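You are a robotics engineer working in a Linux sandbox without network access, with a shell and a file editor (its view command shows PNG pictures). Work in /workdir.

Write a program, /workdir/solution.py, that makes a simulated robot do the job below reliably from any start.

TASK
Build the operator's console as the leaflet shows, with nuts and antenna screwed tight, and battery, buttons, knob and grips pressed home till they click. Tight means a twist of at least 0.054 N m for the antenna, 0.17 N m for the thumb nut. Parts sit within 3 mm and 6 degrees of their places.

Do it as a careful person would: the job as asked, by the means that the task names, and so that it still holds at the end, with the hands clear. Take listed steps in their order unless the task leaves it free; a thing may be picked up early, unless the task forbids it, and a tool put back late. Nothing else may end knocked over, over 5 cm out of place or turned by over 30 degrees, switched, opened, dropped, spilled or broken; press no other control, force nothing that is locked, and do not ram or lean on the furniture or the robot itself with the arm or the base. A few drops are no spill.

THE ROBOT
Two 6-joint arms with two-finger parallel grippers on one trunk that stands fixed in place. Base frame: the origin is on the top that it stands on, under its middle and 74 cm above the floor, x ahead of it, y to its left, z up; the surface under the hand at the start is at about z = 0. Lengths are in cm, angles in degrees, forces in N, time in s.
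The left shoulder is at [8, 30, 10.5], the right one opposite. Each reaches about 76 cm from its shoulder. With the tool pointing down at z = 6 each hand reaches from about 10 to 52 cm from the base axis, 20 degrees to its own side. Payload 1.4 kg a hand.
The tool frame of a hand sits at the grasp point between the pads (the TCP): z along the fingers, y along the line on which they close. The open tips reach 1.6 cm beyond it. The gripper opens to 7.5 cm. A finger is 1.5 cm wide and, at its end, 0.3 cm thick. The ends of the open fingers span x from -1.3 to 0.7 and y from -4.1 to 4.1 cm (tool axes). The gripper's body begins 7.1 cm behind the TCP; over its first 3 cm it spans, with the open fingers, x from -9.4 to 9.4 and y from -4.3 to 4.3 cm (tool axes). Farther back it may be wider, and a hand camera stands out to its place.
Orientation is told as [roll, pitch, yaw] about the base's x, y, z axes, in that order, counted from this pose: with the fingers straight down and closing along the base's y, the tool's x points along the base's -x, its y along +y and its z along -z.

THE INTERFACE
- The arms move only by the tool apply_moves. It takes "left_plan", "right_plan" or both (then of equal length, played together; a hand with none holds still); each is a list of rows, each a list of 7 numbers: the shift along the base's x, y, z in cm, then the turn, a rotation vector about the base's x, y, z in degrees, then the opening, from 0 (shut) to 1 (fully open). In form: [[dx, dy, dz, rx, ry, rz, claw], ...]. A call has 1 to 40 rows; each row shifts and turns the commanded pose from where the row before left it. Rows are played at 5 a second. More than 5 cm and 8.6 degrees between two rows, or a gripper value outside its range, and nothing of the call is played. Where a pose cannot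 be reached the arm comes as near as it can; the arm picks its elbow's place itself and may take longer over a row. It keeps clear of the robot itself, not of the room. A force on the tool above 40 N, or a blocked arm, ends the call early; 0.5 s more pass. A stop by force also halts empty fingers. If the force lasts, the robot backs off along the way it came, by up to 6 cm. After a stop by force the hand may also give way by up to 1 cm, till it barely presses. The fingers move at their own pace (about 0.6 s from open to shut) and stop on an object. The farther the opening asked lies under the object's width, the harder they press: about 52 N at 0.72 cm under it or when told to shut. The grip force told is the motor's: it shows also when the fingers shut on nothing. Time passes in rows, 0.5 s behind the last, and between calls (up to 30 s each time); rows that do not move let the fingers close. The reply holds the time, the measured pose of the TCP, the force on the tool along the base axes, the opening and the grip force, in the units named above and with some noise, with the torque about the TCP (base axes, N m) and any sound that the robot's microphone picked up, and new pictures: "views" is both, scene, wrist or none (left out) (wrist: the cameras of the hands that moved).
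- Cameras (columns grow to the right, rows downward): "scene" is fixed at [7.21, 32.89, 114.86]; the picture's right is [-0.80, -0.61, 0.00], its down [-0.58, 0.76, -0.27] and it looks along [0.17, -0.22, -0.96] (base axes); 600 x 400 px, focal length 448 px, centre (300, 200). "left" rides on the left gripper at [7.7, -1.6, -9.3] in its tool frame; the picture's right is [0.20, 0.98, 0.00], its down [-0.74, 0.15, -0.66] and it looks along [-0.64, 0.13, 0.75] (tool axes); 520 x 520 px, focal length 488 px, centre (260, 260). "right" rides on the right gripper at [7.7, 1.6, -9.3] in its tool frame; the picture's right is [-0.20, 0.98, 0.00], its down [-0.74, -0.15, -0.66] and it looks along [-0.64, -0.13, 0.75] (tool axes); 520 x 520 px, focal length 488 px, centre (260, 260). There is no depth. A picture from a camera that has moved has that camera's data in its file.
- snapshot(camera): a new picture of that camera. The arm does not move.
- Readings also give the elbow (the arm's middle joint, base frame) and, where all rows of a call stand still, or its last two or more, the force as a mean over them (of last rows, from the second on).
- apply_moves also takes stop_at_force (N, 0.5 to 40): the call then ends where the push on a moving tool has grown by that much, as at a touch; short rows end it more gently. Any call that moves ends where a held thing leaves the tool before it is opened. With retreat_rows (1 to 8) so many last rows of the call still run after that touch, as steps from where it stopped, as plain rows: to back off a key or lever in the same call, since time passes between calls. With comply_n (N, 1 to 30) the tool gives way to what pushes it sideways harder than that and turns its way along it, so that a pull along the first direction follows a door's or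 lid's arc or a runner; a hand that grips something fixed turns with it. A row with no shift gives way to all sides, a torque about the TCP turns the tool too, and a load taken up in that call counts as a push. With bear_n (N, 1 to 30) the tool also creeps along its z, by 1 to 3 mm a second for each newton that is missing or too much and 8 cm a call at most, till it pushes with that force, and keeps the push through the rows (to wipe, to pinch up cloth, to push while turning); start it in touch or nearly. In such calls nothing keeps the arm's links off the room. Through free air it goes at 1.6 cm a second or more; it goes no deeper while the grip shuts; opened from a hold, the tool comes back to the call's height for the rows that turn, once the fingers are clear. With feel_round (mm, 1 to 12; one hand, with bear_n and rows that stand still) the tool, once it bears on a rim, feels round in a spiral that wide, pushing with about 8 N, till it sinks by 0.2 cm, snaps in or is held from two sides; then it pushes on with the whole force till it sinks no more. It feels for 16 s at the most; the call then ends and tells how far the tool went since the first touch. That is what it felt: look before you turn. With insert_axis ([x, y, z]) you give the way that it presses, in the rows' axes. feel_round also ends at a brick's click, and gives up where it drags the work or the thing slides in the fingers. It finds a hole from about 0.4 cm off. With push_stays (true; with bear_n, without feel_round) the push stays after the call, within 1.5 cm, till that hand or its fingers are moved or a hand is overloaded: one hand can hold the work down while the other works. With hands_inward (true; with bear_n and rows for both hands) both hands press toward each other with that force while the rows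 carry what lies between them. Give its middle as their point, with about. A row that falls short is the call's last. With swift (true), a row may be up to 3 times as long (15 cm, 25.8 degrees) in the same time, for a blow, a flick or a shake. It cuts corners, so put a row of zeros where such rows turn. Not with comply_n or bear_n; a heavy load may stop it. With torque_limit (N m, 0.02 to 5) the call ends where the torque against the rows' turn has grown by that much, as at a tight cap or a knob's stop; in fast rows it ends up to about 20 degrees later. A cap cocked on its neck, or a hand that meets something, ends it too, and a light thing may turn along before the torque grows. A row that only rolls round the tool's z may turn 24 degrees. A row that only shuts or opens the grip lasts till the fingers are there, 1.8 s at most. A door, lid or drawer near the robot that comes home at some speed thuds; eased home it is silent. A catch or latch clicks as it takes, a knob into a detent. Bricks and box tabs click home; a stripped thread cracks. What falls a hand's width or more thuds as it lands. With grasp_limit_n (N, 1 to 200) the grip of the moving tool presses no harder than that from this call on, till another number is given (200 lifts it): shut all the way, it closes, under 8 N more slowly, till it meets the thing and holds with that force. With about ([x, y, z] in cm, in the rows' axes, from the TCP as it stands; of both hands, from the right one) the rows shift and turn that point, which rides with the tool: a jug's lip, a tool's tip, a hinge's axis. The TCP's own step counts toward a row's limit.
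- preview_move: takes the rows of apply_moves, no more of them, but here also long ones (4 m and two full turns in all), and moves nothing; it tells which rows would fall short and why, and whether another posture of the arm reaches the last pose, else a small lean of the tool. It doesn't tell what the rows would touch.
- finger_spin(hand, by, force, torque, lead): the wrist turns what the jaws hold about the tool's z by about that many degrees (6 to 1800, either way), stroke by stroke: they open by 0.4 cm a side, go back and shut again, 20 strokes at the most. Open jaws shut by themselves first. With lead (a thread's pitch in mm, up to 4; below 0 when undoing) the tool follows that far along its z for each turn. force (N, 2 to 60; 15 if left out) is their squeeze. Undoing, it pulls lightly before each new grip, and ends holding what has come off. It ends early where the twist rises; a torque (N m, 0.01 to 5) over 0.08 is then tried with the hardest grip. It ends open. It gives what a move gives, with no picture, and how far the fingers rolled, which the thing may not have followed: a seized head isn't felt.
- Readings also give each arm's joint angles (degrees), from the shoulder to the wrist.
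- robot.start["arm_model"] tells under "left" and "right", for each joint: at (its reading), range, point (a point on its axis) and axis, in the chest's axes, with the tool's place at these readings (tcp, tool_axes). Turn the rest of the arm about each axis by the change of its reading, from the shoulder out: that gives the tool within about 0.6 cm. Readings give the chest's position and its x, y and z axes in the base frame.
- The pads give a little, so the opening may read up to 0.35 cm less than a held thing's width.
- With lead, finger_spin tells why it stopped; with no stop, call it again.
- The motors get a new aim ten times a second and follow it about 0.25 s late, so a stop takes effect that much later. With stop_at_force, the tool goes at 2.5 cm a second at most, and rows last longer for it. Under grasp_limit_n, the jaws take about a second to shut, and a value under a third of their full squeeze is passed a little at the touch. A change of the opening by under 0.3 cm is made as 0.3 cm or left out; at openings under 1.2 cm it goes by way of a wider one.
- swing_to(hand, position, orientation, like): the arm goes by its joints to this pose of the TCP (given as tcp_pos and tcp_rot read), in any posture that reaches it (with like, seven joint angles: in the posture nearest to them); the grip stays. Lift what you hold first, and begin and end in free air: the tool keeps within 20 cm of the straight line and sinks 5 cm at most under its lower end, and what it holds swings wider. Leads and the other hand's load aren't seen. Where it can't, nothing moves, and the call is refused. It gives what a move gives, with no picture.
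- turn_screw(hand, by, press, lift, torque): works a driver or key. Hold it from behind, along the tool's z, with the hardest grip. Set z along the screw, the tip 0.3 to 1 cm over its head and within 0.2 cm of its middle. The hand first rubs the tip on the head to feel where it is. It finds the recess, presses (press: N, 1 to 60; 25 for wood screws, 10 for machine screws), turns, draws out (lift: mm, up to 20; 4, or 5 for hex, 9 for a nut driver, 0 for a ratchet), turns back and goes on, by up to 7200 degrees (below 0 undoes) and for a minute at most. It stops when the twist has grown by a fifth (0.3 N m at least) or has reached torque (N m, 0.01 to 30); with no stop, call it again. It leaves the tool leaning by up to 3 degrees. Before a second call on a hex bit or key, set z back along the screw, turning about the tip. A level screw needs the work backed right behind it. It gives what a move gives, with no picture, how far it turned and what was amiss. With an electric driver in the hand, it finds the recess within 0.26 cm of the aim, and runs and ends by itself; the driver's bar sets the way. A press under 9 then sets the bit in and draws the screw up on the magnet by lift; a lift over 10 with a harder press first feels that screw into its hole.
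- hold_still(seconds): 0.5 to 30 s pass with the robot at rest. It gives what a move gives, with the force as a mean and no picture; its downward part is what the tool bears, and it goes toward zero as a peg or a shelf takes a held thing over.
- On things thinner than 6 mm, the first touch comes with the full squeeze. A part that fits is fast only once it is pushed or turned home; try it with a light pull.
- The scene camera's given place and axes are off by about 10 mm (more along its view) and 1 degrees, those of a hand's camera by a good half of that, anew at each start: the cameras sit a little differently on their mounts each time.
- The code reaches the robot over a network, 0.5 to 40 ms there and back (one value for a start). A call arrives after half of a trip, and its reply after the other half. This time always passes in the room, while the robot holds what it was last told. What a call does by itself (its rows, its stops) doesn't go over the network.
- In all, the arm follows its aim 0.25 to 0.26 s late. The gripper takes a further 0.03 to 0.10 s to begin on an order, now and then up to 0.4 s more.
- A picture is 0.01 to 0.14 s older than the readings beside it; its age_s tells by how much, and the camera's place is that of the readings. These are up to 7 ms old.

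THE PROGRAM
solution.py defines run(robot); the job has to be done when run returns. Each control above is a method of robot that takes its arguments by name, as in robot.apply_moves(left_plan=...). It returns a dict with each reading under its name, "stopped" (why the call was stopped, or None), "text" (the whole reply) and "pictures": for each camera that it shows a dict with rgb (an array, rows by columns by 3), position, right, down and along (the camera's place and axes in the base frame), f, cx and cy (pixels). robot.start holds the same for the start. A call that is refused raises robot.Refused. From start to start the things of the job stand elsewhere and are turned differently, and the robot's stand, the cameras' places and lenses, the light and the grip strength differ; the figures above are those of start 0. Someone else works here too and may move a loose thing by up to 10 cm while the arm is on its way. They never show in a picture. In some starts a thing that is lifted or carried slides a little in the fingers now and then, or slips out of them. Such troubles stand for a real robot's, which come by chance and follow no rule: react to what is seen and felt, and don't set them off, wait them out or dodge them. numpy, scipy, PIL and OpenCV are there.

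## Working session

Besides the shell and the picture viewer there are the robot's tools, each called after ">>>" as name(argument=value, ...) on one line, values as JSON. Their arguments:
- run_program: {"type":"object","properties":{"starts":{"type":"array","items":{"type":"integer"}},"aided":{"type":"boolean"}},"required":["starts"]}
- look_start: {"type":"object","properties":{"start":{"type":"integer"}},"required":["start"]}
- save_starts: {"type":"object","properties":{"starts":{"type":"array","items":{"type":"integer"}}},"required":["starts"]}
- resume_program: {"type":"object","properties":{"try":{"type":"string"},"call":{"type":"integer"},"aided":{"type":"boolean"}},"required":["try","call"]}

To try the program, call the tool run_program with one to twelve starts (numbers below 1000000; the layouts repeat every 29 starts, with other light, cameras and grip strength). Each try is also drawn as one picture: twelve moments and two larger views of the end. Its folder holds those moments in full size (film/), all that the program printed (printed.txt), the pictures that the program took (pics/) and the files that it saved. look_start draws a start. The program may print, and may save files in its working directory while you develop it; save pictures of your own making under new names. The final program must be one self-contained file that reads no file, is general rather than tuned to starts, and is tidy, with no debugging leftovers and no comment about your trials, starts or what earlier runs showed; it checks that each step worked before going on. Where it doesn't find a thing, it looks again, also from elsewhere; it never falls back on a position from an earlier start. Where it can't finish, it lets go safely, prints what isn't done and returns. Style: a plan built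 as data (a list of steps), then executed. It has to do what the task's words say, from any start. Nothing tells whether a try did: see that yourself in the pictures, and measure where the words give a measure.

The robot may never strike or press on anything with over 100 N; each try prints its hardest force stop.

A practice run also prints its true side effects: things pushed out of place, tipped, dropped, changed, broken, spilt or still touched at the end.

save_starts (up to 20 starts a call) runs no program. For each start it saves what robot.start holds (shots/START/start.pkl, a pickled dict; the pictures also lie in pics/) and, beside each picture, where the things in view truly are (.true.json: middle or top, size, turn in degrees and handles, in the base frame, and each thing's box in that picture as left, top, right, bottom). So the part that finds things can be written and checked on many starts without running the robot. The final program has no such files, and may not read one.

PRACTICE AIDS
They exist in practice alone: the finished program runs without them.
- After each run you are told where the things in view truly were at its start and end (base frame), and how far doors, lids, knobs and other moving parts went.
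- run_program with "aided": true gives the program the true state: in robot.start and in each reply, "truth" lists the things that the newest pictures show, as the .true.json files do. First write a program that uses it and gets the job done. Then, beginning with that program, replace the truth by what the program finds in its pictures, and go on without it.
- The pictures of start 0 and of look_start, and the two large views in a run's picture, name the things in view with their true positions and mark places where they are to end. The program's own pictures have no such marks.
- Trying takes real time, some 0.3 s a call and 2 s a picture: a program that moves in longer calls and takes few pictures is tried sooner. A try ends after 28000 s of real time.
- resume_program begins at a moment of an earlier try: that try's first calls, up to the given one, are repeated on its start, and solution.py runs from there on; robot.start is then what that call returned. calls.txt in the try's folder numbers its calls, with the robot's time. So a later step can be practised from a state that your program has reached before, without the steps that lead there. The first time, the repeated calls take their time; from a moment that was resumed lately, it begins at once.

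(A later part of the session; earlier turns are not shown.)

```bash
cd /workdir; cat src/e_world.py
```

```text
# ----------------------------------------------------------------------------------------------
# The world: one Kalman filter holds the errors of both arms and the places of all things
# ----------------------------------------------------------------------------------------------

OFFSETS, SLACK, MOUNT, STAND = (np.arange(6) + 6 * part for part in range(4))
ARM_DOUBT = np.r_[[2, 2, 2, 2.5, 2.5, 3], [0.08, 0.04, 0.05, 0.08, 0.08, 0.1],
                  [0.45, 0.45, 0.8, 0.5, 0.5, 0.5], [0.25, 0.25, 0.5, 0.5, 0.8, 0.1]]
FLAT, YAWS = [0, 1, 5], range(0, 360, 18)
VAGUE = np.diag([0.5, 0.5, 0.5, 3, 3, 3])


class Thing:
    """Its place is x, y and yaw on the table or, once fitted, in the case; rest is its pose on that place.

    A thing counts as tumbled from when it has been lost until it has been seen to stand upright.
    """

    def __init__(self, kind, slots):
        self.kind, self.slots = kind, slots
        self.rest, self.parent, self.step, self.known = np.eye(4), None, None, False
        self.failures, self.tumbled = [], False


class World:
    def __init__(self):
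        kinds = [kind for kind in KINDS.values() for _ in range(kind.count)]
        first = 2 * len(ARM_DOUBT)
        self.things = [Thing(kind, first + 3 * number + np.arange(3)) for number, kind in enumerate(kinds)]
        self.case, self.leaflet, self.hints = *self.things[:2], []
        self.cov = np.diag(np.r_[ARM_DOUBT, ARM_DOUBT, np.ones(3 * len(kinds))] ** 2)
        self.state = np.zeros(len(self.cov))

    def forget(self, slots, values, spreads):
        self.cov[slots, :] = self.cov[:, slots] = 0
        self.state[slots], self.cov[slots, slots] = values, np.square(spreads)

    def loosen(self, slots, spreads):
        self.cov[slots, slots] += np.square(spreads)

    def put(self, thing, place, spreads=(3, 3, 20), rest=None, parent=None):
        thing.rest, thing.parent, thing.known = np.eye(4) if rest is None else rest, parent, True
        thing.failures = []
        self.forget(thing.slots, place, spreads)

    def lose(self, thing, near):
        """A thing is not where it was thought to be; the search for it will begin near that place."""
        thing.known, thing.parent, thing.step, thing.tumbled = False, None, None, len(thing.kind.rests) > 1
        self.hints.append((2.0, thing.kind.name, near))

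    def ground(self, thing):
        x, y, yaw = self.state[thing.slots]
        return (self.ground(thing.parent) if thing.parent else np.eye(4)) @ pose([x, y, 0], yaw=yaw)

    def frame(self, thing):
        return self.ground(thing) @ thing.rest

    def loose(self, name):
        return [thing for thing in self.things if thing.kind.name == name and thing.known and not thing.parent]

    def place_leaflet(self, glimpses):
        """Stands the leaflet, facing the robot, where it meets most glimpses of paper and fewest of the bare table."""
        eyes, rays, votes = map(np.concatenate, zip(*glimpses))
        places = []
        for ground in (pose([x, 0, 0], yaw=yaw) for x in np.arange(42, 70, 0.5) for yaw in range(-104, -75, 2)):
            starts, ways = carry(inv(ground @ EASEL), eyes), rays @ (ground @ EASEL)[:3, :3]
            along, up, _ = (starts - ways * starts[:, 2:] / np.minimum(ways[:, 2:], -1e-6)).T
            weights = votes * (up > 0) * (up < SHEET[1]) * (starts[:, 2] > 0)
            sums = np.convolve(np.histogram(along, np.arange(-70, 71), weights=weights)[0], np.ones(SHEET[0]), "same")
            places.append((sums.max(), ground @ pose([sums.argmax() - 70, 0, 0])))
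        ground = max(places, key=lambda place: place[0])[1]
        self.put(self.leaflet, [*ground[:2, 3], yaw_of(ground)], (1, 1, 2))

    def slopes(self, arm, frame, thing=None):
        """How the pose of a frame, as the arm's camera sees it, changes with each entry of the state."""
        slopes = np.zeros((6, len(self.state)))
        _, pivots, axes = arm.chain.links(arm.true(arm.link))
        local = inv(frame) @ arm.stand()
        axes = axes @ local[:3, :3].T
        joints = np.c_[np.radians(np.cross(carry(local, pivots), axes)), axes].T
        slopes[:, arm.slots] = -np.c_[joints, joints, transfer(frame, arm.camera()), transfer(frame, arm.stand())]
        while thing:
            about = self.ground(thing) @ pose(yaw=-self.state[thing.slots[2]])
            slopes[:, thing.slots] = transfer(frame, about)[:, FLAT]
            thing = thing.parent
        return slopes

    def learn(self, slopes, doubt, step, gained):
        """Takes in a fit that began with this doubt and moved its pose by step."""
        link = self.cov @ slopes.T
        self.state += link @ np.linalg.solve(doubt, step)
        self.cov -= link @ np.linalg.solve(np.eye(6) + gained @ doubt, gained) @ link.T
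        self.cov = (self.cov + self.cov.T) / 2


def model_doubt(shape, frame, lying):
    """What a fit cannot tell, because a shape is never quite the thing: mostly its distance and its tilt."""
    ray, swings = carry(inv(frame), [0, 0, 0]) - shape.middle, transfer(np.eye(4), pose(shape.middle))[:, 3:]
    doubt = np.diag(np.r_[[0.012] * 3, [0.06 + 1.5 / shape.size] * 3] ** 2) + swings @ swings.T * 25 * lying
    doubt[:3, :3] += np.outer(ray, ray) * (0.002 + 0.025 / shape.size) ** 2
    return doubt


class Match:
    """A shape fitted to a picture: from a guess with the given doubt, or from the likeliest of some starts.

    Glints hide some edges of a part that lies, so the bar is lower for that.
    """

    def __init__(self, picture, shape, guess, doubt, others, starts=()):
        lying = shape.size < 10 and guess[:3, 2] @ picture.up < 0.8
        self.doubt, self.bar = doubt + model_doubt(shape, guess, lying), 0.72 if lying else 1.0
        ray = carry(guess, shape.middle) @ guess[:3, :3]
        blur = picture.focal / max(norm(ray), 8) * np.sqrt(np.linalg.eigvalsh(doubt[:3, :3])[-1])
        deep = 3 * np.sqrt(unit(ray) @ doubt[:3, :3] @ unit(ray))
        slid, fits = [slide(picture, shape, start, 10, deep, others) for start in starts], []
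        if not starts and blur > 2.5:
            count = round(np.sqrt(doubt[5, 5]) / 2.5) if shape.size > 15 else 0
            slid = [slide(picture, shape, guess @ pose(yaw=4 * turns), 3 * blur, deep, others)
                    for turns in range(-count, count + 1)]
        for start, _ in sorted(slid, key=lambda result: -result[1])[:3] + [(guess, 0)] * (not starts):
            if all(result[1] < 0.65 for result in fits):
                fits.append(fit(picture, shape, guess, self.doubt, others, start))
        self.frame, self.edges, self.gained = max(fits, key=lambda result: result[1])
        self.step = step_of(inv(guess) @ self.frame)
        self.surprise = float(self.step @ np.linalg.solve(self.doubt, self.step))
        self.sight = Sight(picture, shape, self.frame, others)
        self.merit = self.edges * self.sight.likeness * np.exp(-self.surprise / 60)
        near = norm(carry(self.frame, shape.middle) - carry(guess, shape.middle)) < 0.9
        self.good = (self.edges > 0.5 * self.bar and self.sight.likeness > 0.15 and self.surprise < 30
                     and (near or self.merit > 0.3))

    def convinces(self, kind):
        """Whether the fit is good enough for a thing that was not expected there."""
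        if not self.good or self.merit < 0.38 * self.bar or self.sight.likeness < 0.4:
            return False
        if kind.shape.size > 10:
            return self.sight.area > 10000 and self.sight.share > 0.35 * kind.vague
        return self.edges > 0.58 * self.bar and self.sight.share > 0.7 and self.sight.alone > 0.4


class Look:
    """Brings the world up to date with one picture of a hand's camera."""

    def __init__(self, world, arm, data):
        self.world, self.arm, self.seen, self.holding = world, arm, {}, False
        self.picture = picture = Picture(data, arm.gains)
        picture.up = arm.camera()[2, :3]
        world.forget(arm.slots[SLACK], 0, ARM_DOUBT[SLACK])
        world.loosen(arm.slots[OFFSETS], [0.02] * 6)
        world.loosen(world.case.slots, [0.02, 0.02, 0.05])
        hand = fingers(arm.opening)
        if not arm.mounted:
            self.find_fingers(hand)
        picture.hand = [(hand, inv(arm.mount()))]
        if arm.held:
            self.holding = self.follow_held()
            picture.hand.append((arm.held.kind.pinched(arm.opening), arm.hold))

    def body(self, thing):
        shape = thing.kind.pinched(self.arm.opening) if thing is self.arm.pinching else thing.kind.shape
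        return shape, inv(self.arm.camera()) @ self.world.frame(thing)

    def around(self, shape, frame, things):
        """Those of the things that overlap a shape in the picture."""
        box = self.picture.frames(shape, frame)
        bodies = [self.body(thing) for thing in things if thing.known and box]
        boxes = [self.picture.frames(*body) for body in bodies]
        return [body for body, other in zip(bodies, boxes)
                if other and (other[0] < box[1] + 10).all() and (other[1] > box[0] - 10).all()]

    def scene(self, thing):
        body = self.body(thing)
        return *body, self.around(*body, [other for other in self.world.things if other is not thing])

    def find_fingers(self, hand):
        """Where the fingers appear tells how the camera sits on the hand."""
        slopes = np.zeros((6, len(self.world.state)))
        slopes[:, self.arm.slots[MOUNT]] = -transfer(np.eye(4), self.arm.mount())
        match = Match(self.picture, hand, inv(self.arm.mount()), slopes @ self.world.cov @ slopes.T, [])
        note("fingers", self.arm.name, match.edges, match.surprise, match.step)  #dbg
        if match.edges > 0.62 and match.surprise < 30:
            self.world.learn(slopes, match.doubt, match.step, match.gained)
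            self.arm.mounted = True

    def taken(self, thing):
        """The pose, in the camera's frame, of a thing that the fingers have shut on and may have tipped a little."""
        if self.track(thing, 0.15):
            return self.body(thing)[1]
        shape, frame, others = self.scene(thing)
        about = transfer(frame, inv(self.arm.mount()) @ pose(PAD))
        match = Match(self.picture, shape, frame, about @ np.diag(np.square([0.15, 0.15, 0.1, 5, 3, 3])) @ about.T, others)
        note("  taken", match.edges, match.sight.likeness, match.surprise, match.step)  #dbg
        return match.frame if match.good and match.edges > 0.6 else None

    def follow_held(self):
        """Checks that the part is still in the fingers, and takes note where it has slid in them."""
        arm = self.arm
        shape = arm.held.kind.pinched(arm.opening)
        others = self.around(shape, arm.hold, self.world.things)
        about = transfer(arm.grip(), pose(PAD))
        match = None
        for scale in (1, 4):
            doubt = about @ np.diag((scale * np.array([0.03, 0.02, 0.08, 0.3, 2.0, 0.3])) ** 2) @ about.T
            wider = Match(self.picture, shape, arm.hold, doubt, others)
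            note("  held", scale, "edges", wider.edges, "like", wider.sight.likeness, "surprise", wider.surprise, wider.step)  #dbg
            if not match or (wider.edges > match.edges + 0.12 and wider.surprise < 30):
                match = wider
            if match.edges > 0.75:
                break
        if match.edges < 0.42 or abs(arm.opening - arm.width) > 0.6:
            pad = inv(arm.grip()) @ pose(PAD)
            swings = [pad @ pose(axes=turn([0, lean, 0])) @ inv(pad) for lean in range(-21, 22, 7)]
            starts = [arm.hold @ swing @ pose(-drop * UP) for swing in swings for drop in np.arange(0, 3.6, 0.5)]
            doubt = about @ np.diag(np.square([0.7, 0.1, 0.7, 2, 10, 4])) @ about.T + np.diag(np.eye(6)[2] * 2)
            wider = Match(self.picture, shape, arm.hold, doubt, others, starts)
            note("  held wide edges", wider.edges, "like", wider.sight.likeness, "surprise", wider.surprise, wider.step)  #dbg
            if wider.edges > max(0.5, match.edges + 0.15) and wider.merit > 0.2:
                match = wider
        corners = [self.picture.project(carry(frame, shape.corners)) for frame in (arm.hold, match.frame)]
        drift = np.linalg.norm(corners[0] - corners[1], axis=1)[self.picture.inside(corners[0])].mean()
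        if match.edges > 0.5:
            drift > 2.2 and note("SLID", shape.size, drift, match.step)  #dbg
            arm.hold, arm.width = match.frame if drift > 2.2 else arm.hold, arm.opening
        return match.edges > 0.15 and arm.opening > 0.25 and abs(arm.opening - arm.width) < 0.6

    def track(self, thing, shift=0.0, starts=()):
        """Fits a known thing where it should be, or within shift of that; forgets it where it has gone."""
        world = self.world
        shape, frame, others = self.scene(thing)
        sight, mark = Sight(self.picture, shape, frame, others), thing.parent and shape.size > 8
        least = 0 if mark else 0.3 if shift else 0.5
        if sight.area < 200 or (sight.share < least and sight.area < 5000) or norm(frame[:3, 3]) > 65:
            return False
        slopes = world.slopes(self.arm, world.frame(thing), thing)
        slots = np.r_[(world.case if mark else thing).slots, self.arm.slots[SLACK]]
        spreads = np.r_[shift, shift, min(10, 60 / shape.size) * shift, [0 if self.seen else min(shift, 0.5)] * 6]
        leeway = np.c_[slopes[:, slots] * spreads, VAGUE * thing.kind.vague]
        match = Match(self.picture, shape, frame, slopes @ world.cov @ slopes.T + leeway @ leeway.T, others, starts)
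        match.good |= thing is self.arm.pinching and match.edges > 0.55 and match.surprise < 50
        note("  track", thing.kind.name, shift, "edges", match.edges, "like", match.sight.likeness, "surprise", match.surprise, "share", sight.share, "bare", sight.bare, match.step[:3], match.good)  #dbg
        if match.good:
            world.loosen(slots, spreads)
            world.learn(slopes, match.doubt, match.step, match.gained)
            self.seen[thing] = match
            self.arm.oriented |= bool(mark) or thing is world.case
        elif not shift and (not thing.parent or mark and match.edges > 0.5):
            return self.track(thing, 0.3 if mark else 0.7)
        elif sight.bare > 0.6 and not thing.parent and thing is not world.case:
            thing.known = False
        return match.good

    def gauge(self, thing):
        """Fits a part that may not be down on its seat."""
        shape, frame, others = self.scene(thing)
        slopes = self.world.slopes(self.arm, self.world.frame(thing), thing)
        doubt = slopes @ self.world.cov @ slopes.T + np.diag(np.square([0, 0, 0.3, 2, 2, 0]))
        match = Match(self.picture, shape, frame, doubt, others)
        note("GAUGE", thing.kind.name, "edges", match.edges, "like", match.sight.likeness, "surprise", match.surprise, "share", match.sight.share, match.step)  #dbg
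        return match

    def track_all(self):
        """Tracks what is in view, first the parts of the console that show most."""
        things = [thing for thing in self.world.things
                  if thing.known and thing is not self.world.leaflet and self.picture.frames(*self.body(thing))]
        for thing in sorted(things, key=lambda one: -Sight(self.picture, *self.scene(one)).area * (not one.kind.vague)):
            self.track(thing)

    def on_table(self, pixels, height):
        camera = self.arm.camera()
        rays = self.picture.rays(pixels) @ camera[:3, :3].T
        return camera[:3, 3] + rays * (height - camera[2, 3]) / np.minimum(rays[..., 2:], -0.05)

    def glimpses(self):
        """Lines of sight, each with a vote: for paper, or against it where the table shows."""
        picture, camera = self.picture, self.arm.camera()
        paper = (likeness(picture.smooth[::12, ::12], PAPER) > 0.4) & ~picture.bare[::12, ::12]
        votes = (paper - 2.0 * picture.bare[::12, ::12]) * (1 - picture.cover(picture.hand)[::12, ::12])
        rays = picture.rays(12 * np.argwhere(votes)[:, ::-1]) @ camera[:3, :3].T
        return np.broadcast_to(camera[:3, 3], rays.shape), rays, votes[votes != 0]

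    def height_doubt(self):
        slopes = self.world.slopes(self.arm, pose(self.on_table(self.picture.centre, 0)))[2]
        return np.sqrt(slopes @ self.world.cov @ slopes)

    def place_of(self, frame, rest):
        """The place on the table that a pose in the camera's frame stands for."""
        ground = frame @ inv(rest)
        return [*self.on_table(self.picture.project(ground[:3, 3]), 0)[:2], yaw_of(self.arm.camera() @ ground)]

    def blobs(self):
        """The patches that are neither table nor anything seen, largest first, each with its outline."""
        picture, leaflet = self.picture, self.world.leaflet
        taken = picture.cover([*picture.hand, *map(self.body, [*self.seen, *[leaflet] * leaflet.known])])
        taken = cv2.dilate(taken, np.ones((9, 9), np.uint8)) > 0
        mask = cv2.morphologyEx((~picture.bare & ~taken).astype(np.uint8), cv2.MORPH_OPEN, np.ones((3, 3), np.uint8))
        free = cv2.erode((~taken).astype(np.uint8), np.ones((5, 5), np.uint8), borderValue=0) > 0
        count, labels, stats, _ = cv2.connectedComponentsWithStats(mask)
        for number in sorted(range(1, count), key=lambda number: -stats[number, 4]):
            if stats[number, 4] > 120:
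                blob = (labels == number).astype(np.uint8)
                outline = max(cv2.findContours(blob, cv2.RETR_EXTERNAL, cv2.CHAIN_APPROX_NONE)[0], key=len)[:, 0]
                yield np.argwhere(blob)[:, ::-1], outline, free[outline[:, 1], outline[:, 0]]

    def guesses(self, kind, tumbled, pixels, outline, free):
        """The poses, in the camera's frame, in which a thing of this kind could have made the patch."""
        shape, whole, deep = kind.shape, free.mean() > 0.9 and not tumbled, 2.5 * self.height_doubt()
        chords = np.roll(self.on_table(outline, 1), -8, 0) - self.on_table(outline, 1)
        square = np.degrees(np.angle(((chords[:, 0] + 1j * chords[:, 1]) ** 4)[free & np.roll(free, -8)].sum())) / 4
        yaws = square + np.arange(0, kind.period or 1, 90)
        yaws = np.r_[yaws - 22, yaws, yaws + 22] if kind.period and shape.size < 16 else yaws
        for rest, yaw in product(kind.rests, YAWS) if tumbled else product(kind.rests[:1], yaws):
            spot = self.on_table(pixels.mean(0), 0.7 * carry(rest, shape.middle)[2])
            frame = inv(self.arm.camera()) @ pose([*spot[:2], 0], yaw=yaw) @ rest
            area = Sight(self.picture, shape, frame).area
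            if (0.3 if whole else 0.2) * area < len(pixels) < 2.2 * area:
                reach = shape.size * (0.18 if whole else 0.32) * self.picture.focal / norm(frame[:3, 3])
                yield *slide(self.picture, shape, frame, reach, deep), rest

    def try_out(self, kind, place, rest, others):
        """Fits a kind of thing in a rest, close to a place on the table."""
        ground = pose([*place[:2], 0], yaw=place[2])
        slopes = self.world.slopes(self.arm, ground @ rest)
        leeway = transfer(ground @ rest, ground)[:, FLAT] * [0.5, 0.5, min(12, 80 / kind.shape.size)]
        doubt = slopes @ self.world.cov @ slopes.T + leeway @ leeway.T + VAGUE ** 2 * kind.vague
        frame = inv(self.arm.camera()) @ ground @ rest
        return Match(self.picture, kind.shape, frame, doubt, self.around(kind.shape, frame, others), [frame])

    def identify(self, kind, tumbled, pixels, outline, free):
        """The best fits of a kind to a patch, or to what the patch has of its colours, each with its rest."""
        every = len(pixels) // 1500 + 1
        colours = self.picture.smooth[pixels[::every, 1], pixels[::every, 0]]
        similar = np.repeat(likeness(colours[:, None], 0.85 * kind.palette).max(1) > 0.4, every)[:len(pixels)]
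        pixels = pixels if similar.mean() > 0.55 else pixels[similar]
        guesses = self.guesses(kind, tumbled, pixels, outline, free) if len(pixels) >= 120 else []
        for frame, _, rest in sorted(guesses, key=lambda guess: -guess[1])[:8 if tumbled else 3]:
            yield self.try_out(kind, self.place_of(frame, rest), rest, self.seen), rest

    def merits(self, thing, spot):
        """How well the picture agrees with each way in which a thing might lie at a spot."""
        others = [other for other in self.world.things if other is not thing]
        for rest, yaw in product(thing.kind.rests, YAWS):
            match = self.try_out(thing.kind, [*spot, yaw], rest, others)
            edges = Edges(self.picture, thing.kind.shape, match.frame)
            yield match.merit * match.edges * np.sqrt(edges.trust @ np.minimum(edges.strength, 80))

    def discover(self):
        """Finds out what the patches are that nothing accounts for."""
        tried = set()
        while blob := next((blob for blob in self.blobs() if len(blob[0]) not in tried), None):
            tried.add(len(blob[0]))
            if norm(self.on_table(blob[0].mean(0), 0) - self.arm.camera()[:3, 3]) < 60:
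                self.explain(blob)

    def explain(self, blob):
        world, found = self.world, []
        for kind in KINDS.values():
            missing = [thing for thing in world.things if thing.kind is kind and thing not in self.seen
                       and not thing.parent and thing not in (self.arm.held, world.leaflet)]
            if missing:
                tumbled = any(thing.tumbled and not thing.known for thing in missing)
                found += [(match, rest, missing) for match, rest in self.identify(kind, tumbled, *blob)]
        note(" blob", len(blob[0]), self.on_table(blob[0].mean(0), 0)[:2], [(e[2][0].kind.name, f'{e[0].merit:.2f} {e[0].edges:.2f} {e[0].sight.share:.2f}') for e in sorted(found, key=lambda e: -e[0].merit)[:3]])  #dbg
        match, rest, missing = max(found, key=lambda entry: entry[0].merit, default=(None, None, None))
        if not match:
            return
        kind, place = missing[0].kind, self.place_of(match.frame, rest)
        rival = max((entry[0].merit for entry in found if entry[2][0].kind is not kind), default=0)
        ways = {one: norm(world.state[one.slots[:2]] - place[:2]) if one.known else 3 for one in missing}
        thing = min(ways, key=ways.get)
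        grazed = kind.shape.size < 10 and unit(match.frame[:3, 3]) @ self.picture.up > -0.65
        if match.convinces(kind) and match.merit > max(1.25 * rival, 0.55 * (ways[thing] > 13)) and not grazed:
            note(" FOUND", thing.kind.name, np.array(place), thing.known and world.state[thing.slots])  #dbg
            world.put(thing, place, (10, 10, 60), rest)
            thing.tumbled |= tilt_of(rest) > 1
            self.track(thing, starts=[match.frame])
        elif match.merit > 0.15:
            world.hints.append((match.merit, kind.name, place))
```

```bash
cd /workdir; cat src/f_hand.py; cat src/b_parts.py
```

```text
NOTCH = 6.0


class Trouble(Exception):
    """Something did not go as planned; the step is taken up again from what is seen."""


class Unreachable(Trouble):
    """The robot has not gone all the way, to keep clear of itself."""


class Astray(Trouble):
    """The camera of this arm has not seen the console where it should be."""


class Arm:
    """One arm. Postures are angles of its links, as they would read without the play of the gears."""

    def __init__(self, robot, world, name):
        self.robot, self.world, self.name = robot, world, name
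        self.side = 1 if name == "left" else -1
        self.chain = Chain(robot.start["arm_model"][name], np.array(robot.start["chest position"]))
        self.slots = np.arange(len(ARM_DOUBT)) + (name == "right") * len(ARM_DOUBT)
        self.gains, self.mounted = [(0.87, 0.94, 1.03)], False
        self.pinching = self.held = self.hold = self.width = self.felt = self.link = None
        self.lag, self.claw, self.clicked, self.oriented = np.zeros((2, 6)), 1.0, False, False
        self.read(robot.start)
        self.aim, self.sent = self.q.copy(), self.chain.place(self.q)

    def read(self, reply):
        axes = Rotation.from_euler("xyz", reply[self.name + "_tcp_rot"], degrees=True).as_matrix() @ DOWN
        angles = np.array(reply[self.name + "_joint angles"])[JOINTS]
        self.q = self.chain.solve(pose(reply[self.name + "_tcp_pos"], axes), angles)[0]
        self.link = self.q if self.link is None else np.clip(self.link, self.q - PLAY, self.q + PLAY)
        self.opening, self.reply = reply[self.name + "_opening"], reply
        self.clicked |= any(sound in str(reply.get("heard")) for sound in ("snap", "click"))
        return reply

    def error(self, q):
        state = self.world.state[self.slots]
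        return state[OFFSETS] + state[SLACK] + SAG * self.chain.weight(q)

    def true(self, q):
        return q + self.error(q)

    def stand(self):
        return nudge(self.world.state[self.slots[STAND]])

    def mount(self):
        return MOUNTS[self.name] @ nudge(self.world.state[self.slots[MOUNT]])

    def tool(self, q=None):
        return self.stand() @ self.chain.place(self.true(self.link if q is None else q))

    def camera(self):
        return self.tool() @ self.mount()

    def grip(self):
        """The pose of what the hand holds, in the tool's frame."""
        return self.mount() @ pose(self.felt) @ self.hold

    def posture(self, goal, near=None):
        """The postures that bring the tool to the goals, and how far they stay from the joints' limits."""
        goal = inv(self.stand()) @ goal
        if near is None:
            away = goal[..., :2, 3] - self.chain.pivots[0, :2]
            near = np.tile([0.0, 15, 85, 65, 90, 0], away.shape[:-1] + (1,))
            near[..., 0] = -self.side * np.degrees(np.arctan2(away[..., 1], away[..., 0]))
            near[..., 5] = wrap(self.side * np.degrees(np.arctan2(-goal[..., 0, 1], goal[..., 1, 1])) + near[..., 0])
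        q, miss = self.chain.solve(goal, near)
        q = wrap(q - self.error(q))
        return q, np.where(miss < 0.02, self.chain.margin(q), -10)

    def play(self, aims, **options):
        """Commands these joint angles, one for each row or more where they lie too far apart."""
        ends = np.array([self.aim, *aims, *[aims[-1]] * ("views" in options)])
        counts = np.ceil(1.08 * strides(self.chain.place(ends))).clip(1).astype(int)
        aims = np.vstack([ends[:1], *(np.linspace(a, b, count + 1)[1:] for a, b, count in zip(ends, ends[1:], counts))])
        for first in range(1, len(aims), 40):
            rows, sent = rows_of(self.sent, self.chain.place(aims[first:first + 40]), self.claw)
            reply = self.read(self.robot.apply_moves(**{self.name + "_plan": rows}, **options))
            self.aim, self.sent = aims[first + len(rows) - 1], sent
            if reply["stopped"]:
                self.swing(self.q)
                raise Trouble(reply["stopped"])
            if "out of reach" in reply["text"]:
                note("STOPPED", [v for k, v in reply.items() if "out of reach" in k])  #dbg
                self.swing(aims[max(np.abs(aims - self.q).max(1).argmin() - 2, 0)])
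                raise Unreachable("the arm cannot get there")
        return reply

    def lead(self, q, way):
        """How far the command has to lead a link that is to move this way."""
        return way * (self.chain.drag(q) + PLAY + np.where(way > 0, self.lag[0], self.lag[1]))

    def move(self, path, pace=0.8, free=True, **options):
        """Moves through postures at a share of full speed, easing in and out so that the soft joints do not swing."""
        path = np.array([self.link, *path])
        fine = np.vstack([path[:1], *(np.linspace(a, b, 9)[1:] for a, b in zip(path, path[1:]))])
        lengths = np.maximum(strides(self.chain.place(fine)), np.abs(np.diff(fine[:, :3], axis=0)).max(1) / 9)
        marks = np.r_[0, np.cumsum(lengths + 1e-6)]
        speeds = np.convolve(np.ones(int(np.ceil(marks[-1] / pace))), np.ones(4 if free else 2))
        rows = np.array([np.interp(marks[-1] * speeds.cumsum() / speeds.sum(), marks, joint) for joint in fine.T]).T
        return self.follow(rows, free, **options)

    def follow(self, rows, free=True, **options):
        """Plays one posture a row. Joints that are to stay are left to their friction."""
        lifts = [self.load(row, PAD, -self.held.kind.weight if self.held else 0) for row in rows]
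        aims, link, turned, offset, way = [], self.link, self.link, self.aim - self.link - lifts[0], np.zeros(6)
        for row in rows:
            moving = np.abs(row - link) > 0.06
            turned = np.where(moving & (np.sign(row - link) != way), link, turned)
            way, link = np.where(moving, np.sign(row - link), way), np.where(moving, row, link)
            aims.append(row + np.where(way == 0, 0.7 * offset, self.lead(row, way)))
        self.link = turned
        reply = self.play(np.add(aims, lifts), **options)
        if free and np.abs(link - self.link).max() > 3:
            note("DRIFT", link - self.link)  #dbg
            reply = self.swing(self.aim)
            if np.abs(link - self.link).max() > 5:
                self.swing(self.q)
                raise Unreachable("the arm does not follow")
        late = way * (link - self.link) * (np.abs(link - turned) > 0.45)
        note("    late", late, "way", way.astype(int))  #dbg
        if free:
            self.lag = np.clip(self.lag + 0.25 * np.clip(late, -0.6, 0.6) * [way > 0, way < 0], -0.8, 0.8)
        return reply

    def height(self, point, q=None):
        return carry(self.tool(q), point)[2]

    def level(self):
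        """The height of the held part's underside."""
        return self.height(self.grip()[:3, 3])

    def ascent(self, q, point):
        """The joints' turns that raise a point of the tool by a centimetre: the shoulder's alone, unless it is near."""
        motions = self.chain.motions(self.true(q), point)
        share = np.clip((0.85 + unit(motions[1, :3])[2]) / 0.15, 0, 1)
        way = -(1 - share) * np.eye(6)[1] / norm(motions[1, :3]) + share * np.linalg.solve(motions.T, np.eye(6)[2])
        return way / (way @ motions[:, 2])

    def lowered(self, q, point, height):
        """The posture in which a point of the tool has been brought to this height."""
        for _ in range(4):
            q = q + np.clip(height - self.height(point, q), -3, 3) * self.ascent(q, point)
        return q

    def miss(self, goal, point, lever):
        """By how much, across and in yaw at the end of a lever, lowering the shoulder would miss the goal."""
        tool = self.tool(self.lowered(self.link, point, carry(goal, point)[2]))
        yaw = turn_of(goal[:3, :3] @ tool[:3, :3].T)[2]
        return np.r_[(carry(goal, point) - carry(tool, point))[:2], np.radians(yaw) * lever]

    def trim(self, goal, point, lever, tolerance):
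        """Takes out a small miss with the wrist. A joint cannot creep, so for a short step it backs off first."""
        joints = [3, 4, 5] if lever else [3, 4]
        for _ in range(4):
            miss = self.miss(goal, point, lever)
            note("   trim", miss * 10)  #dbg
            if norm(miss) < tolerance:
                return
            motions = self.chain.motions(self.true(self.link), point)
            motions -= motions[:, 2:3] * (self.ascent(self.link, point) @ motions)
            effects = (motions[joints][:, [0, 1, 5]] * [1, 1, np.radians(lever)]).T
            step = np.zeros(6)
            step[joints] = np.linalg.lstsq(effects, miss, rcond=0.03)[0].clip(-3, 3)
            sizes = np.abs(step[joints]) * np.linalg.norm(effects, axis=0)
            step[joints] *= sizes >= min(0.55 * tolerance, sizes.max())
            run = np.sign(step) * np.maximum(np.abs(step), 0.8)
            self.follow([self.link + step - share * run for share in (1, 1, 0.5, 0.15, 0)])

    def load(self, q, point, force):
        """How far the joints have to be commanded beyond a posture to bear down with a force."""
        return self.chain.torques(self.true(q), carry(self.chain.place(self.true(q)), point), -force * UP) / STIFFNESS

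    def sink(self, point, height, force=0.0, **options):
        """Brings a point of the tool to a height with the shoulder alone, ready to bear on what it meets."""
        landing = self.lowered(self.link, point, height)
        landing[1] += self.load(landing, point, force)[1]
        count = int(abs(self.height(point) - self.height(point, landing)) / 0.3) + 2
        return self.follow(np.linspace(self.link, landing, count + 1)[1:], not force, **options)

    def settle(self, point, height, **options):
        """Lowers a point of the tool to a height in free air, again where the shoulder stuck or overshot."""
        aim = height
        for tries in (4, 3, 2, 1, 0):
            reply = self.sink(point, aim, **options)
            error = self.height(point) - height
            note("   settle", error)  #dbg
            if abs(error) < (0.18 if tries else 0.4):
                return reply
            aim = np.clip(aim - 0.6 * error, height - 0.6, height + 0.6)
            if error < 0:
                self.sink(point, height + 1)
        raise Trouble("the hand does not get down")

    def push(self, depth, force, upright=False):
        """Takes the held part straight down by depth, setting it upright if asked, and bears on it ever harder."""
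        part = pose(-depth * UP) @ self.tool() @ self.grip()
        q = self.posture((pose(part[:3, 3], yaw=yaw_of(part)) if upright else part) @ inv(self.grip()), self.link)[0]
        load = self.load(q, self.grip()[:3, 3], force)
        load += np.clip(q - self.link + load, -1, 1) * self.chain.drag(q)
        if depth > 0.5:
            self.follow(np.linspace(self.link, q, int(depth / 0.35) + 3)[1:], False)
        return self.play(np.linspace(self.aim, q + load, int(force / 6) + 3)[1:])

    def wiggle(self, lever):
        """Rubs the held part round in growing circles, bearing on as before; tells whether it has dropped in.

        A long part swings about its two ends in turn, which lie at the length of lever from its middle.
        """
        centre, start, phases = self.aim, self.tool() @ self.grip(), np.linspace(0, 2 * np.pi, 15)[1:]
        turns = np.linalg.inv(self.chain.motions(centre, self.grip()[:3, 3]))
        for count in range(11):
            x, y = (0.45 + 0.08 * count) * np.array([np.sin(phases), np.cos(phases)])
            yaws = (-1) ** count * np.degrees(y / lever) if lever > 4 else 0 * y
            self.play(centre + np.c_[np.c_[x, y] @ start[:2, :2].T, np.zeros((len(y), 3)), yaws] @ turns)
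            shift = (self.tool() @ self.grip() - start)[:3, 3]
            note("   wiggle", count, shift)  #dbg
            if shift[2] < -0.25 or norm(shift[:2]) > 0.5:
                break
        self.play([centre])
        return shift[2] < -0.25

    def orbit(self, tool, axis, way):
        """The postures of a tool that turns one way about an upright axis, as far as it can."""
        yaws = way * np.arange(0, 241, NOTCH)
        near = self.link + self.side * np.outer(yaws, np.eye(6)[5])
        postures, margins = self.posture(np.array([pose(axis, yaw=yaw) @ pose(-axis) @ tool for yaw in yaws]), near)
        usable = ((margins[1:] > 3) | (np.diff(margins) > 0)) & (np.abs(np.diff(postures, axis=0)).max(1) < 2 * NOTCH)
        return postures[:1 + np.append(usable, False).argmin()]

    def relax(self, **options):
        return self.play(np.linspace(self.aim, self.q, 4)[1:], **options)

    def swing(self, q):
        """Commands a posture outright, which makes the commanded pose known again after a stop."""
        frame = self.chain.place(q)
        angles = Rotation.from_matrix(frame[:3, :3] @ DOWN).as_euler("xyz", degrees=True)
        try:
            self.read(self.robot.swing_to(hand=self.name, position=frame[:3, 3].tolist(), orientation=angles.tolist(),
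                                          like=np.insert(q, 2, 0).tolist()))
        except self.robot.Refused as refusal:
            note("REFUSED", refusal)  #dbg
            q = self.q
        self.aim, self.sent = q, self.chain.place(q)
        return {**self.reply, "pictures": {}}

    def spread(self, opening):
        self.claw, self.pinching = float(np.clip(opening / WIDEST, 0, 1)), None
        return self.play([self.aim], grasp_limit_n=200)

    def pinch(self, thing):
        self.claw, self.pinching = 0.0, thing
        self.play([self.aim], grasp_limit_n=7 if thing.kind.soft else 200)
        if thing.kind.soft:
            self.play([self.aim] * 3)


def rows_of(frame, goals, claw):
    """The rows from a pose through the goals, in hundredths as the robot takes them, and the pose that they lead to."""
    rows = []
    for goal in goals:
        row = np.r_[goal[:3, 3] - frame[:3, 3], turn_of(goal[:3, :3] @ frame[:3, :3].T)].round(2) + 0.0
        frame = pose(frame[:3, 3] + row[:3], turn(row[3:]) @ frame[:3, :3])
        rows.append([*row.tolist(), float(min(claw, 1))])
    return rows, frame


def strides(frames):
    """The steps between poses, in units of the longest row."""
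    shifts = np.linalg.norm(np.diff(frames[:, :3, 3], axis=0), axis=1)
    turns = np.degrees(np.arccos(np.clip(((frames[1:, :3, :3] * frames[:-1, :3, :3]).sum((1, 2)) - 1) / 2, -1, 1)))
    return np.maximum(shifts / 5, turns / 8.6)
# ----------------------------------------------------------------------------------------------
# The things on the table. The console's axes: x to the operator's right, y to the back, z up
# ----------------------------------------------------------------------------------------------

TABLE, SHADE, HOLE = (85, 112, 132), (44, 58, 70), (12, 12, 12)
BLACK, RUBBER, WHITE, PAPER = (29, 31, 32), (58, 63, 64), (150, 154, 152), (160, 163, 160)
GREY, LIP, BEIGE, STEEL, TIN = (102, 104, 102), (126, 128, 127), (133, 133, 122), (100, 118, 130), (118, 117, 110)
GREEN, YELLOW, BLUE, RED, ORANGE = (26, 82, 44), (152, 122, 20), (27, 62, 122), (128, 32, 29), (140, 65, 23)
BRASS, KNURL, RESIN, SCREEN, LIME = (114, 86, 19), (76, 76, 42), (17, 46, 26), (79, 93, 77), (115, 142, 12)
# Metal mirrors the table at its sides, and shows another colour where it faces upward.
SHEENS = {STEEL: TIN, KNURL: BRASS}

FLOOR, STANDOFF, POCKET, RIM, FACE, STEM, STUD, STICK = 0.7, 1.2, 1.5, 4.0, 4.4, 5.3, 5.4, 7.9
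STICKS = [(-8.0, -4.0), (8.0, -4.0)]
STUDS = [(-10.8, 0.6), (10.8, 0.6)]
PINS = [(4.2, 1.8), (-4.2, -1.5)]
KEYS = {"green": (GREEN, (-4.05, -4.3)), "yellow": (YELLOW, (-1.35, -4.3)),
        "blue": (BLUE, (1.35, -4.3)), "white": (WHITE, (4.05, -4.3))}
BATTERY, RADIO, DIAL, STOP = (-8.0, 4.2), (7.8, 4.4), (-2.8, 4.5), (2.6, 4.4)
SHEET, EASEL = (42, 29.7), pose([0, 0, 0.5], turn([58, 0, 0]))
PAINT = 0.004
BORE = rod(HOLE, 0.31, 0, -2 * PAINT)


def ring(colour, outer, inner, middle, z, at):
    return [rod(colour, outer, z, z + PAINT, at), rod(middle, inner, z, z + 2 * PAINT, at)]


def peg(colour, radius, z0, z1, at=(0, 0)):
    return lathe(colour, (radius, z0), (radius, z1 - 0.19), (radius - 0.09, z1), at=at)


def pocket(length, width, at):
    solids = []
    for side in range(4):
        span, breadth = (width, length) if side % 2 else (length, width)
        foot, top = (oblong(0.167, breadth + 0.11) + [span / 2 + gap, 0] for gap in (0.175, 0.27))
        wall = [stack(GREY, [foot, top], [FLOOR, POCKET]), stack(LIP, [top, top], [POCKET, POCKET + PAINT])]
        solids += moved(wall, pose([*at, 0], yaw=90 * side))
    return solids


def case_solids():
    outer, inner = oblong(25, 15, 0.8), oblong(24.2, 14.2)
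    corners = (outer[2::6] + outer[3::6]) / 2
    solids = [block(GREY, 24.2, 14.2, 0, FLOOR)]
    for side in range(4):
        after = (side + 1) % 4
        wall = [corners[side], *np.roll(outer, -6 * side, 0)[3:9], corners[after], inner[after], inner[side]]
        solids.append(stack(BEIGE, [wall, wall], [0, RIM]))
    for at in STICKS:
        solids += pocket(3.4, 3.4, at)
    solids += pocket(3.6, 2.8, RADIO) + pocket(4.4, 2.8, BATTERY)
    solids.append(block(RED, 0.87, 2.55, FLOOR, FLOOR + 0.04, (-9.59, 4.2)))
    solids += [rod(LIP, 0.38, FLOOR, STANDOFF, (x, y)) for x in (-4.2, 4.2) for y in (-5.4, 5.4)]
    solids += [rod(LIP, 0.47, FLOOR, STANDOFF, at) for at in PINS]
    for at in STUDS:
        solids += [rod(GREY, 0.63, FLOOR, RIM, at), rod(WHITE, 0.29, RIM, STUD, at)]
    return solids + moved([block(ORANGE, 20, 1.36, 0, PAINT, (0, 2.11))], pose([0, -7.5, 0], turn([90, 0, 0])))


def board_solids():
    solids = [block(RESIN, 10.4, 12.2, 0, 0.2), block(BLACK, 2.2, 1.95, 0.2, 1.4)]
    solids += [block(WHITE, 0.23, 2.0, 0.2, 2.0, (0.44 * fin - 1.1, 0)) for fin in range(6)]
    for at in PINS:
        solids += ring(BRASS, 0.54, 0.34, SHADE, 0.2, at)
    for at in [at for _, at in KEYS.values()] + [DIAL, STOP]:
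        size = 1.97 if at == STOP else 1.36
        solids += [block(BLACK, size, size, 0.2, 2.16, at), peg(STEEL if at == DIAL else WHITE, 0.3, 2.16, 4.1, at)]
    return solids


def panel_solids():
    solids = [block(BLACK, 25, 15, 0, 0.4, corner=0.8), block(BLACK, 5.55, 2.38, 0.4, 1.81),
              block(SCREEN, 4.83, 1.67, 1.81, 1.81 + PAINT), rod(SHADE, 0.62, 0.4, 0.4 + PAINT, RADIO)]
    for colour, at in KEYS.values():
        solids += ring(colour, 1.228, 0.955, BLACK, 0.4, at)
    solids += ring(WHITE, 1.56, 1.38, BLACK, 0.4, DIAL) + ring(YELLOW, 2.236, 0.836, BLACK, 0.4, STOP)
    solids += [rod(SHADE, 1.03, 0.4, 0.4 + PAINT, at) for at in STICKS]
    return solids + [rod(HOLE, 0.335, 0.4, 0.4 + PAINT, at) for at in STUDS]


def dish_solids():
    return [block((85, 88, 88), 9.8, 9.8, 0, 2.4, corner=1.4), block((26, 28, 26), 9.3, 9.3, 2.4, 2.4 + PAINT, corner=1.1),
            lathe(LIME, *dome(3.25, 3.9, 3.25, -32))]


class Kind:
    """A sort of thing: its looks, the turn after which it looks the same, and how it is gripped.

    level is the height at which the pads take it; widths are its sizes there along its y and x.
    A thing that is only in the way has a vague shape and a bulk for the hand to keep clear of.
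    A soft thing gives in the grip and is held gently.
    tight is the twist (N m) to which a thing has to be screwed; weight (N) is told where it matters to the arm.
    tilts are those at which it can lie after a fall, tipped toward x.
    """

    def __init__(self, name, solids, period=0, level=None, widths=(), count=1, bulk=None, soft=False, tight=0.0,
                 weight=0.0, tilts=()):
        self.name, self.shape, self.period, self.count = name, Shape(solids), period, count
        self.level, self.widths, self.soft, self.tight, self.weight = level, widths, soft, tight, weight
        self.lever = min(self.shape.size / 2.7, 11) if period else 0.0
        self.vague = bulk is not None
        self.bulk = bulk or [solid for solid in solids if np.ptp(solid[0].reshape(-1, 3), axis=0).min() > 0.1]
        self.palette = np.unique(np.r_[self.shape.colours, self.shape.sheens], axis=0)
        self.rests = [np.eye(4), *(self.shape.resting(turn([0, tilt, 0]) @ turn([0, 0, side]))
                                   for tilt in tilts for side in range(0, period or 1, 90))]

    def pinched(self, opening):
        """Its shape between the fingers."""
        share = np.clip((opening + 0.1) / self.widths[0], 0.5, 1)
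        return Shape(moved(self.shape.solids, np.diag([1, share, 1, 1]))) if self.soft else self.shape


KINDS = {kind.name: kind for kind in [
    Kind("case", case_solids(), 360),
    Kind("leaflet", moved([block(PAPER, *SHEET, -0.3, 0, (0, SHEET[1] / 2))], EASEL), 360,
         bulk=[block(PAPER, SHEET[0] + 2, 19 - y, 0, 3 + 1.75 * y, (0, 8.8 + y / 2)) for y in np.arange(0, 15, 1.5)]),
    Kind("ball in its dish", dish_solids(), 90, bulk=[block(GREY, 10.4, 10.4, 0, 2.7, corner=1.5), rod(LIME, 3.6, 0, 7.5)]),
    Kind("face panel", panel_solids(), 360, 1.15, (2.38, 5.55), weight=2.4),
    Kind("circuit board", board_solids(), 360, 1.25, (2.0, 2.43), weight=0.6),
    Kind("joystick module", [block(BLACK, 3.4, 3.4, 0, 2.3), lathe(WHITE, (1.22, 2.3), (1.08, 2.85)),
                             peg(STEEL, 0.3, 2.85, 7.2)], 90, 1.85, (3.4, 3.4), count=2, tilts=(90,)),
    Kind("radio module", [block(RESIN, 3.6, 2.8, 0, 0.42), block(STEEL, 3.59, 2.79, 0.42, 2.15),
                          block(TIN, 3.59, 2.79, 2.15, 2.15 + PAINT), rod(BRASS, 0.405, 2.15, 4.0),
                          peg(BRASS, 0.32, 4.0, 4.6), block(GREEN, 3.6, 2.8, 0, -PAINT)],
         180, 1.68, (2.8, 3.6), tilts=(90, 123, 129)),
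    Kind("battery", [block(BLUE, 4.4, 2.8, 0, 2.35), block(RED, 1.04, 2.8, 2.35, 2.35 + PAINT, (-1.68, 0))]
         + [block(WHITE, *bar, 2.35, 2.35 + 2 * PAINT, (-1.7, 0)) for bar in ((0.75, 0.26), (0.26, 0.75))],
         360, 1.85, (2.8, 4.4), tilts=(90, 180)),
    Kind("antenna", [rod(KNURL, 0.7, 0, 1.79), lathe(BLACK, (0.58, 1.79), (0.485, 5.9), (0.29, 6.2)), BORE],
         level=1.2, widths=(1.4,), tight=0.054, tilts=(93,)),
    Kind("dust boot", [rod((44, 48, 51), 1.7, 0, 0.79), rod((55, 59, 62), 1.255, 0.79, 1.31),
                       rod((70, 74, 76), 0.8, 1.31, 1.83), rod(HOLE, 0.33, 1.83, 1.83 + PAINT),
                       rod((70, 74, 76), 1.7, 0, -PAINT), BORE],
         level=0.8, widths=(3.4,), count=2, soft=True, tilts=(90, 130, 180)),
    Kind("stop button", [rod((60, 14, 14), 0.9, 0, 1.02), BORE,
                         lathe(RED, (1.59, 1.02), (1.59, 1.86), (1.27, 2.16), (0.87, 2.42), (0.4, 2.58))],
         level=1.3, widths=(3.2,), tilts=(56, 90, 137, 150, 165, 180)),
    Kind("ball grip", [rod(ORANGE, 0.78, 0, 0.3), lathe(ORANGE, *dome(1.34, 1.38, 1.36, -64)), BORE],
         level=0.95, widths=(2.7,), count=2, tilts=range(64, 181, 16)),
    Kind("dial knob", [lathe(STEEL, (1.1, 0), (0.995, 1.8)), rod(TIN, 0.987, 1.8, 1.8 + PAINT), BORE],
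         level=1.1, widths=(2.2,), tilts=(91, 180)),
    Kind("thumb nut", [rod(KNURL, 0.62, 0, 0.4), rod(KNURL, 1.08, 0.4, 1.5), BORE,
                       *ring(BRASS, 1.08, 0.313, HOLE, 1.5, (0, 0))],
         level=1.05, widths=(2.2,), count=2, tight=0.17, tilts=(49, 90, 180)),
    *[Kind(name + " button", [lathe(colour, (0.9, 0), (0.84, 1.39)), BORE], level=1.0, widths=(1.8,), tilts=(91, 180))
      for name, (colour, _) in KEYS.items()]]}

# One finger in the tool's frame, ring by ring from the tip, when the gripper is shut.
FINGER = np.array([[[0.63, 0.0, 1.6], [-0.41, 0.0, 1.55], [-0.16, 0.15, 1.55], [0.695, 0.27, 1.61]],
                   [[0.724, 0.0, 0.1], [-1.59, 0.0, 0.26], [-1.34, 0.15, 0.26], [0.7, 0.75, -1.08]],
                   [[0.647, 0.126, -2.0], [-2.61, 0.07, -0.85], [-2.36, 0.22, -0.85], [0.728, 1.1, -2.0]],
                   [[0.847, 0.385, -5.9], [-5.13, 0.24, -3.64], [-4.88, 0.39, -3.64], [0.69, 2.42, -5.09]],
                   [[0.7, 0.6, -7.5], [-9.4, 0.4, -5.0], [-9.2, 1.0, -5.0], [0.18, 2.44, -7.5]]])
PAD = np.array([0.0, 0.0, 1.0])
WIDEST = 7.5


def fingers(opening):
    return Shape([(((FINGER + [0, opening / 2, 0]) * [1, side, 1])[first:first + 2], BLACK)
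                  for side in (1, -1) for first in range(4)])
```

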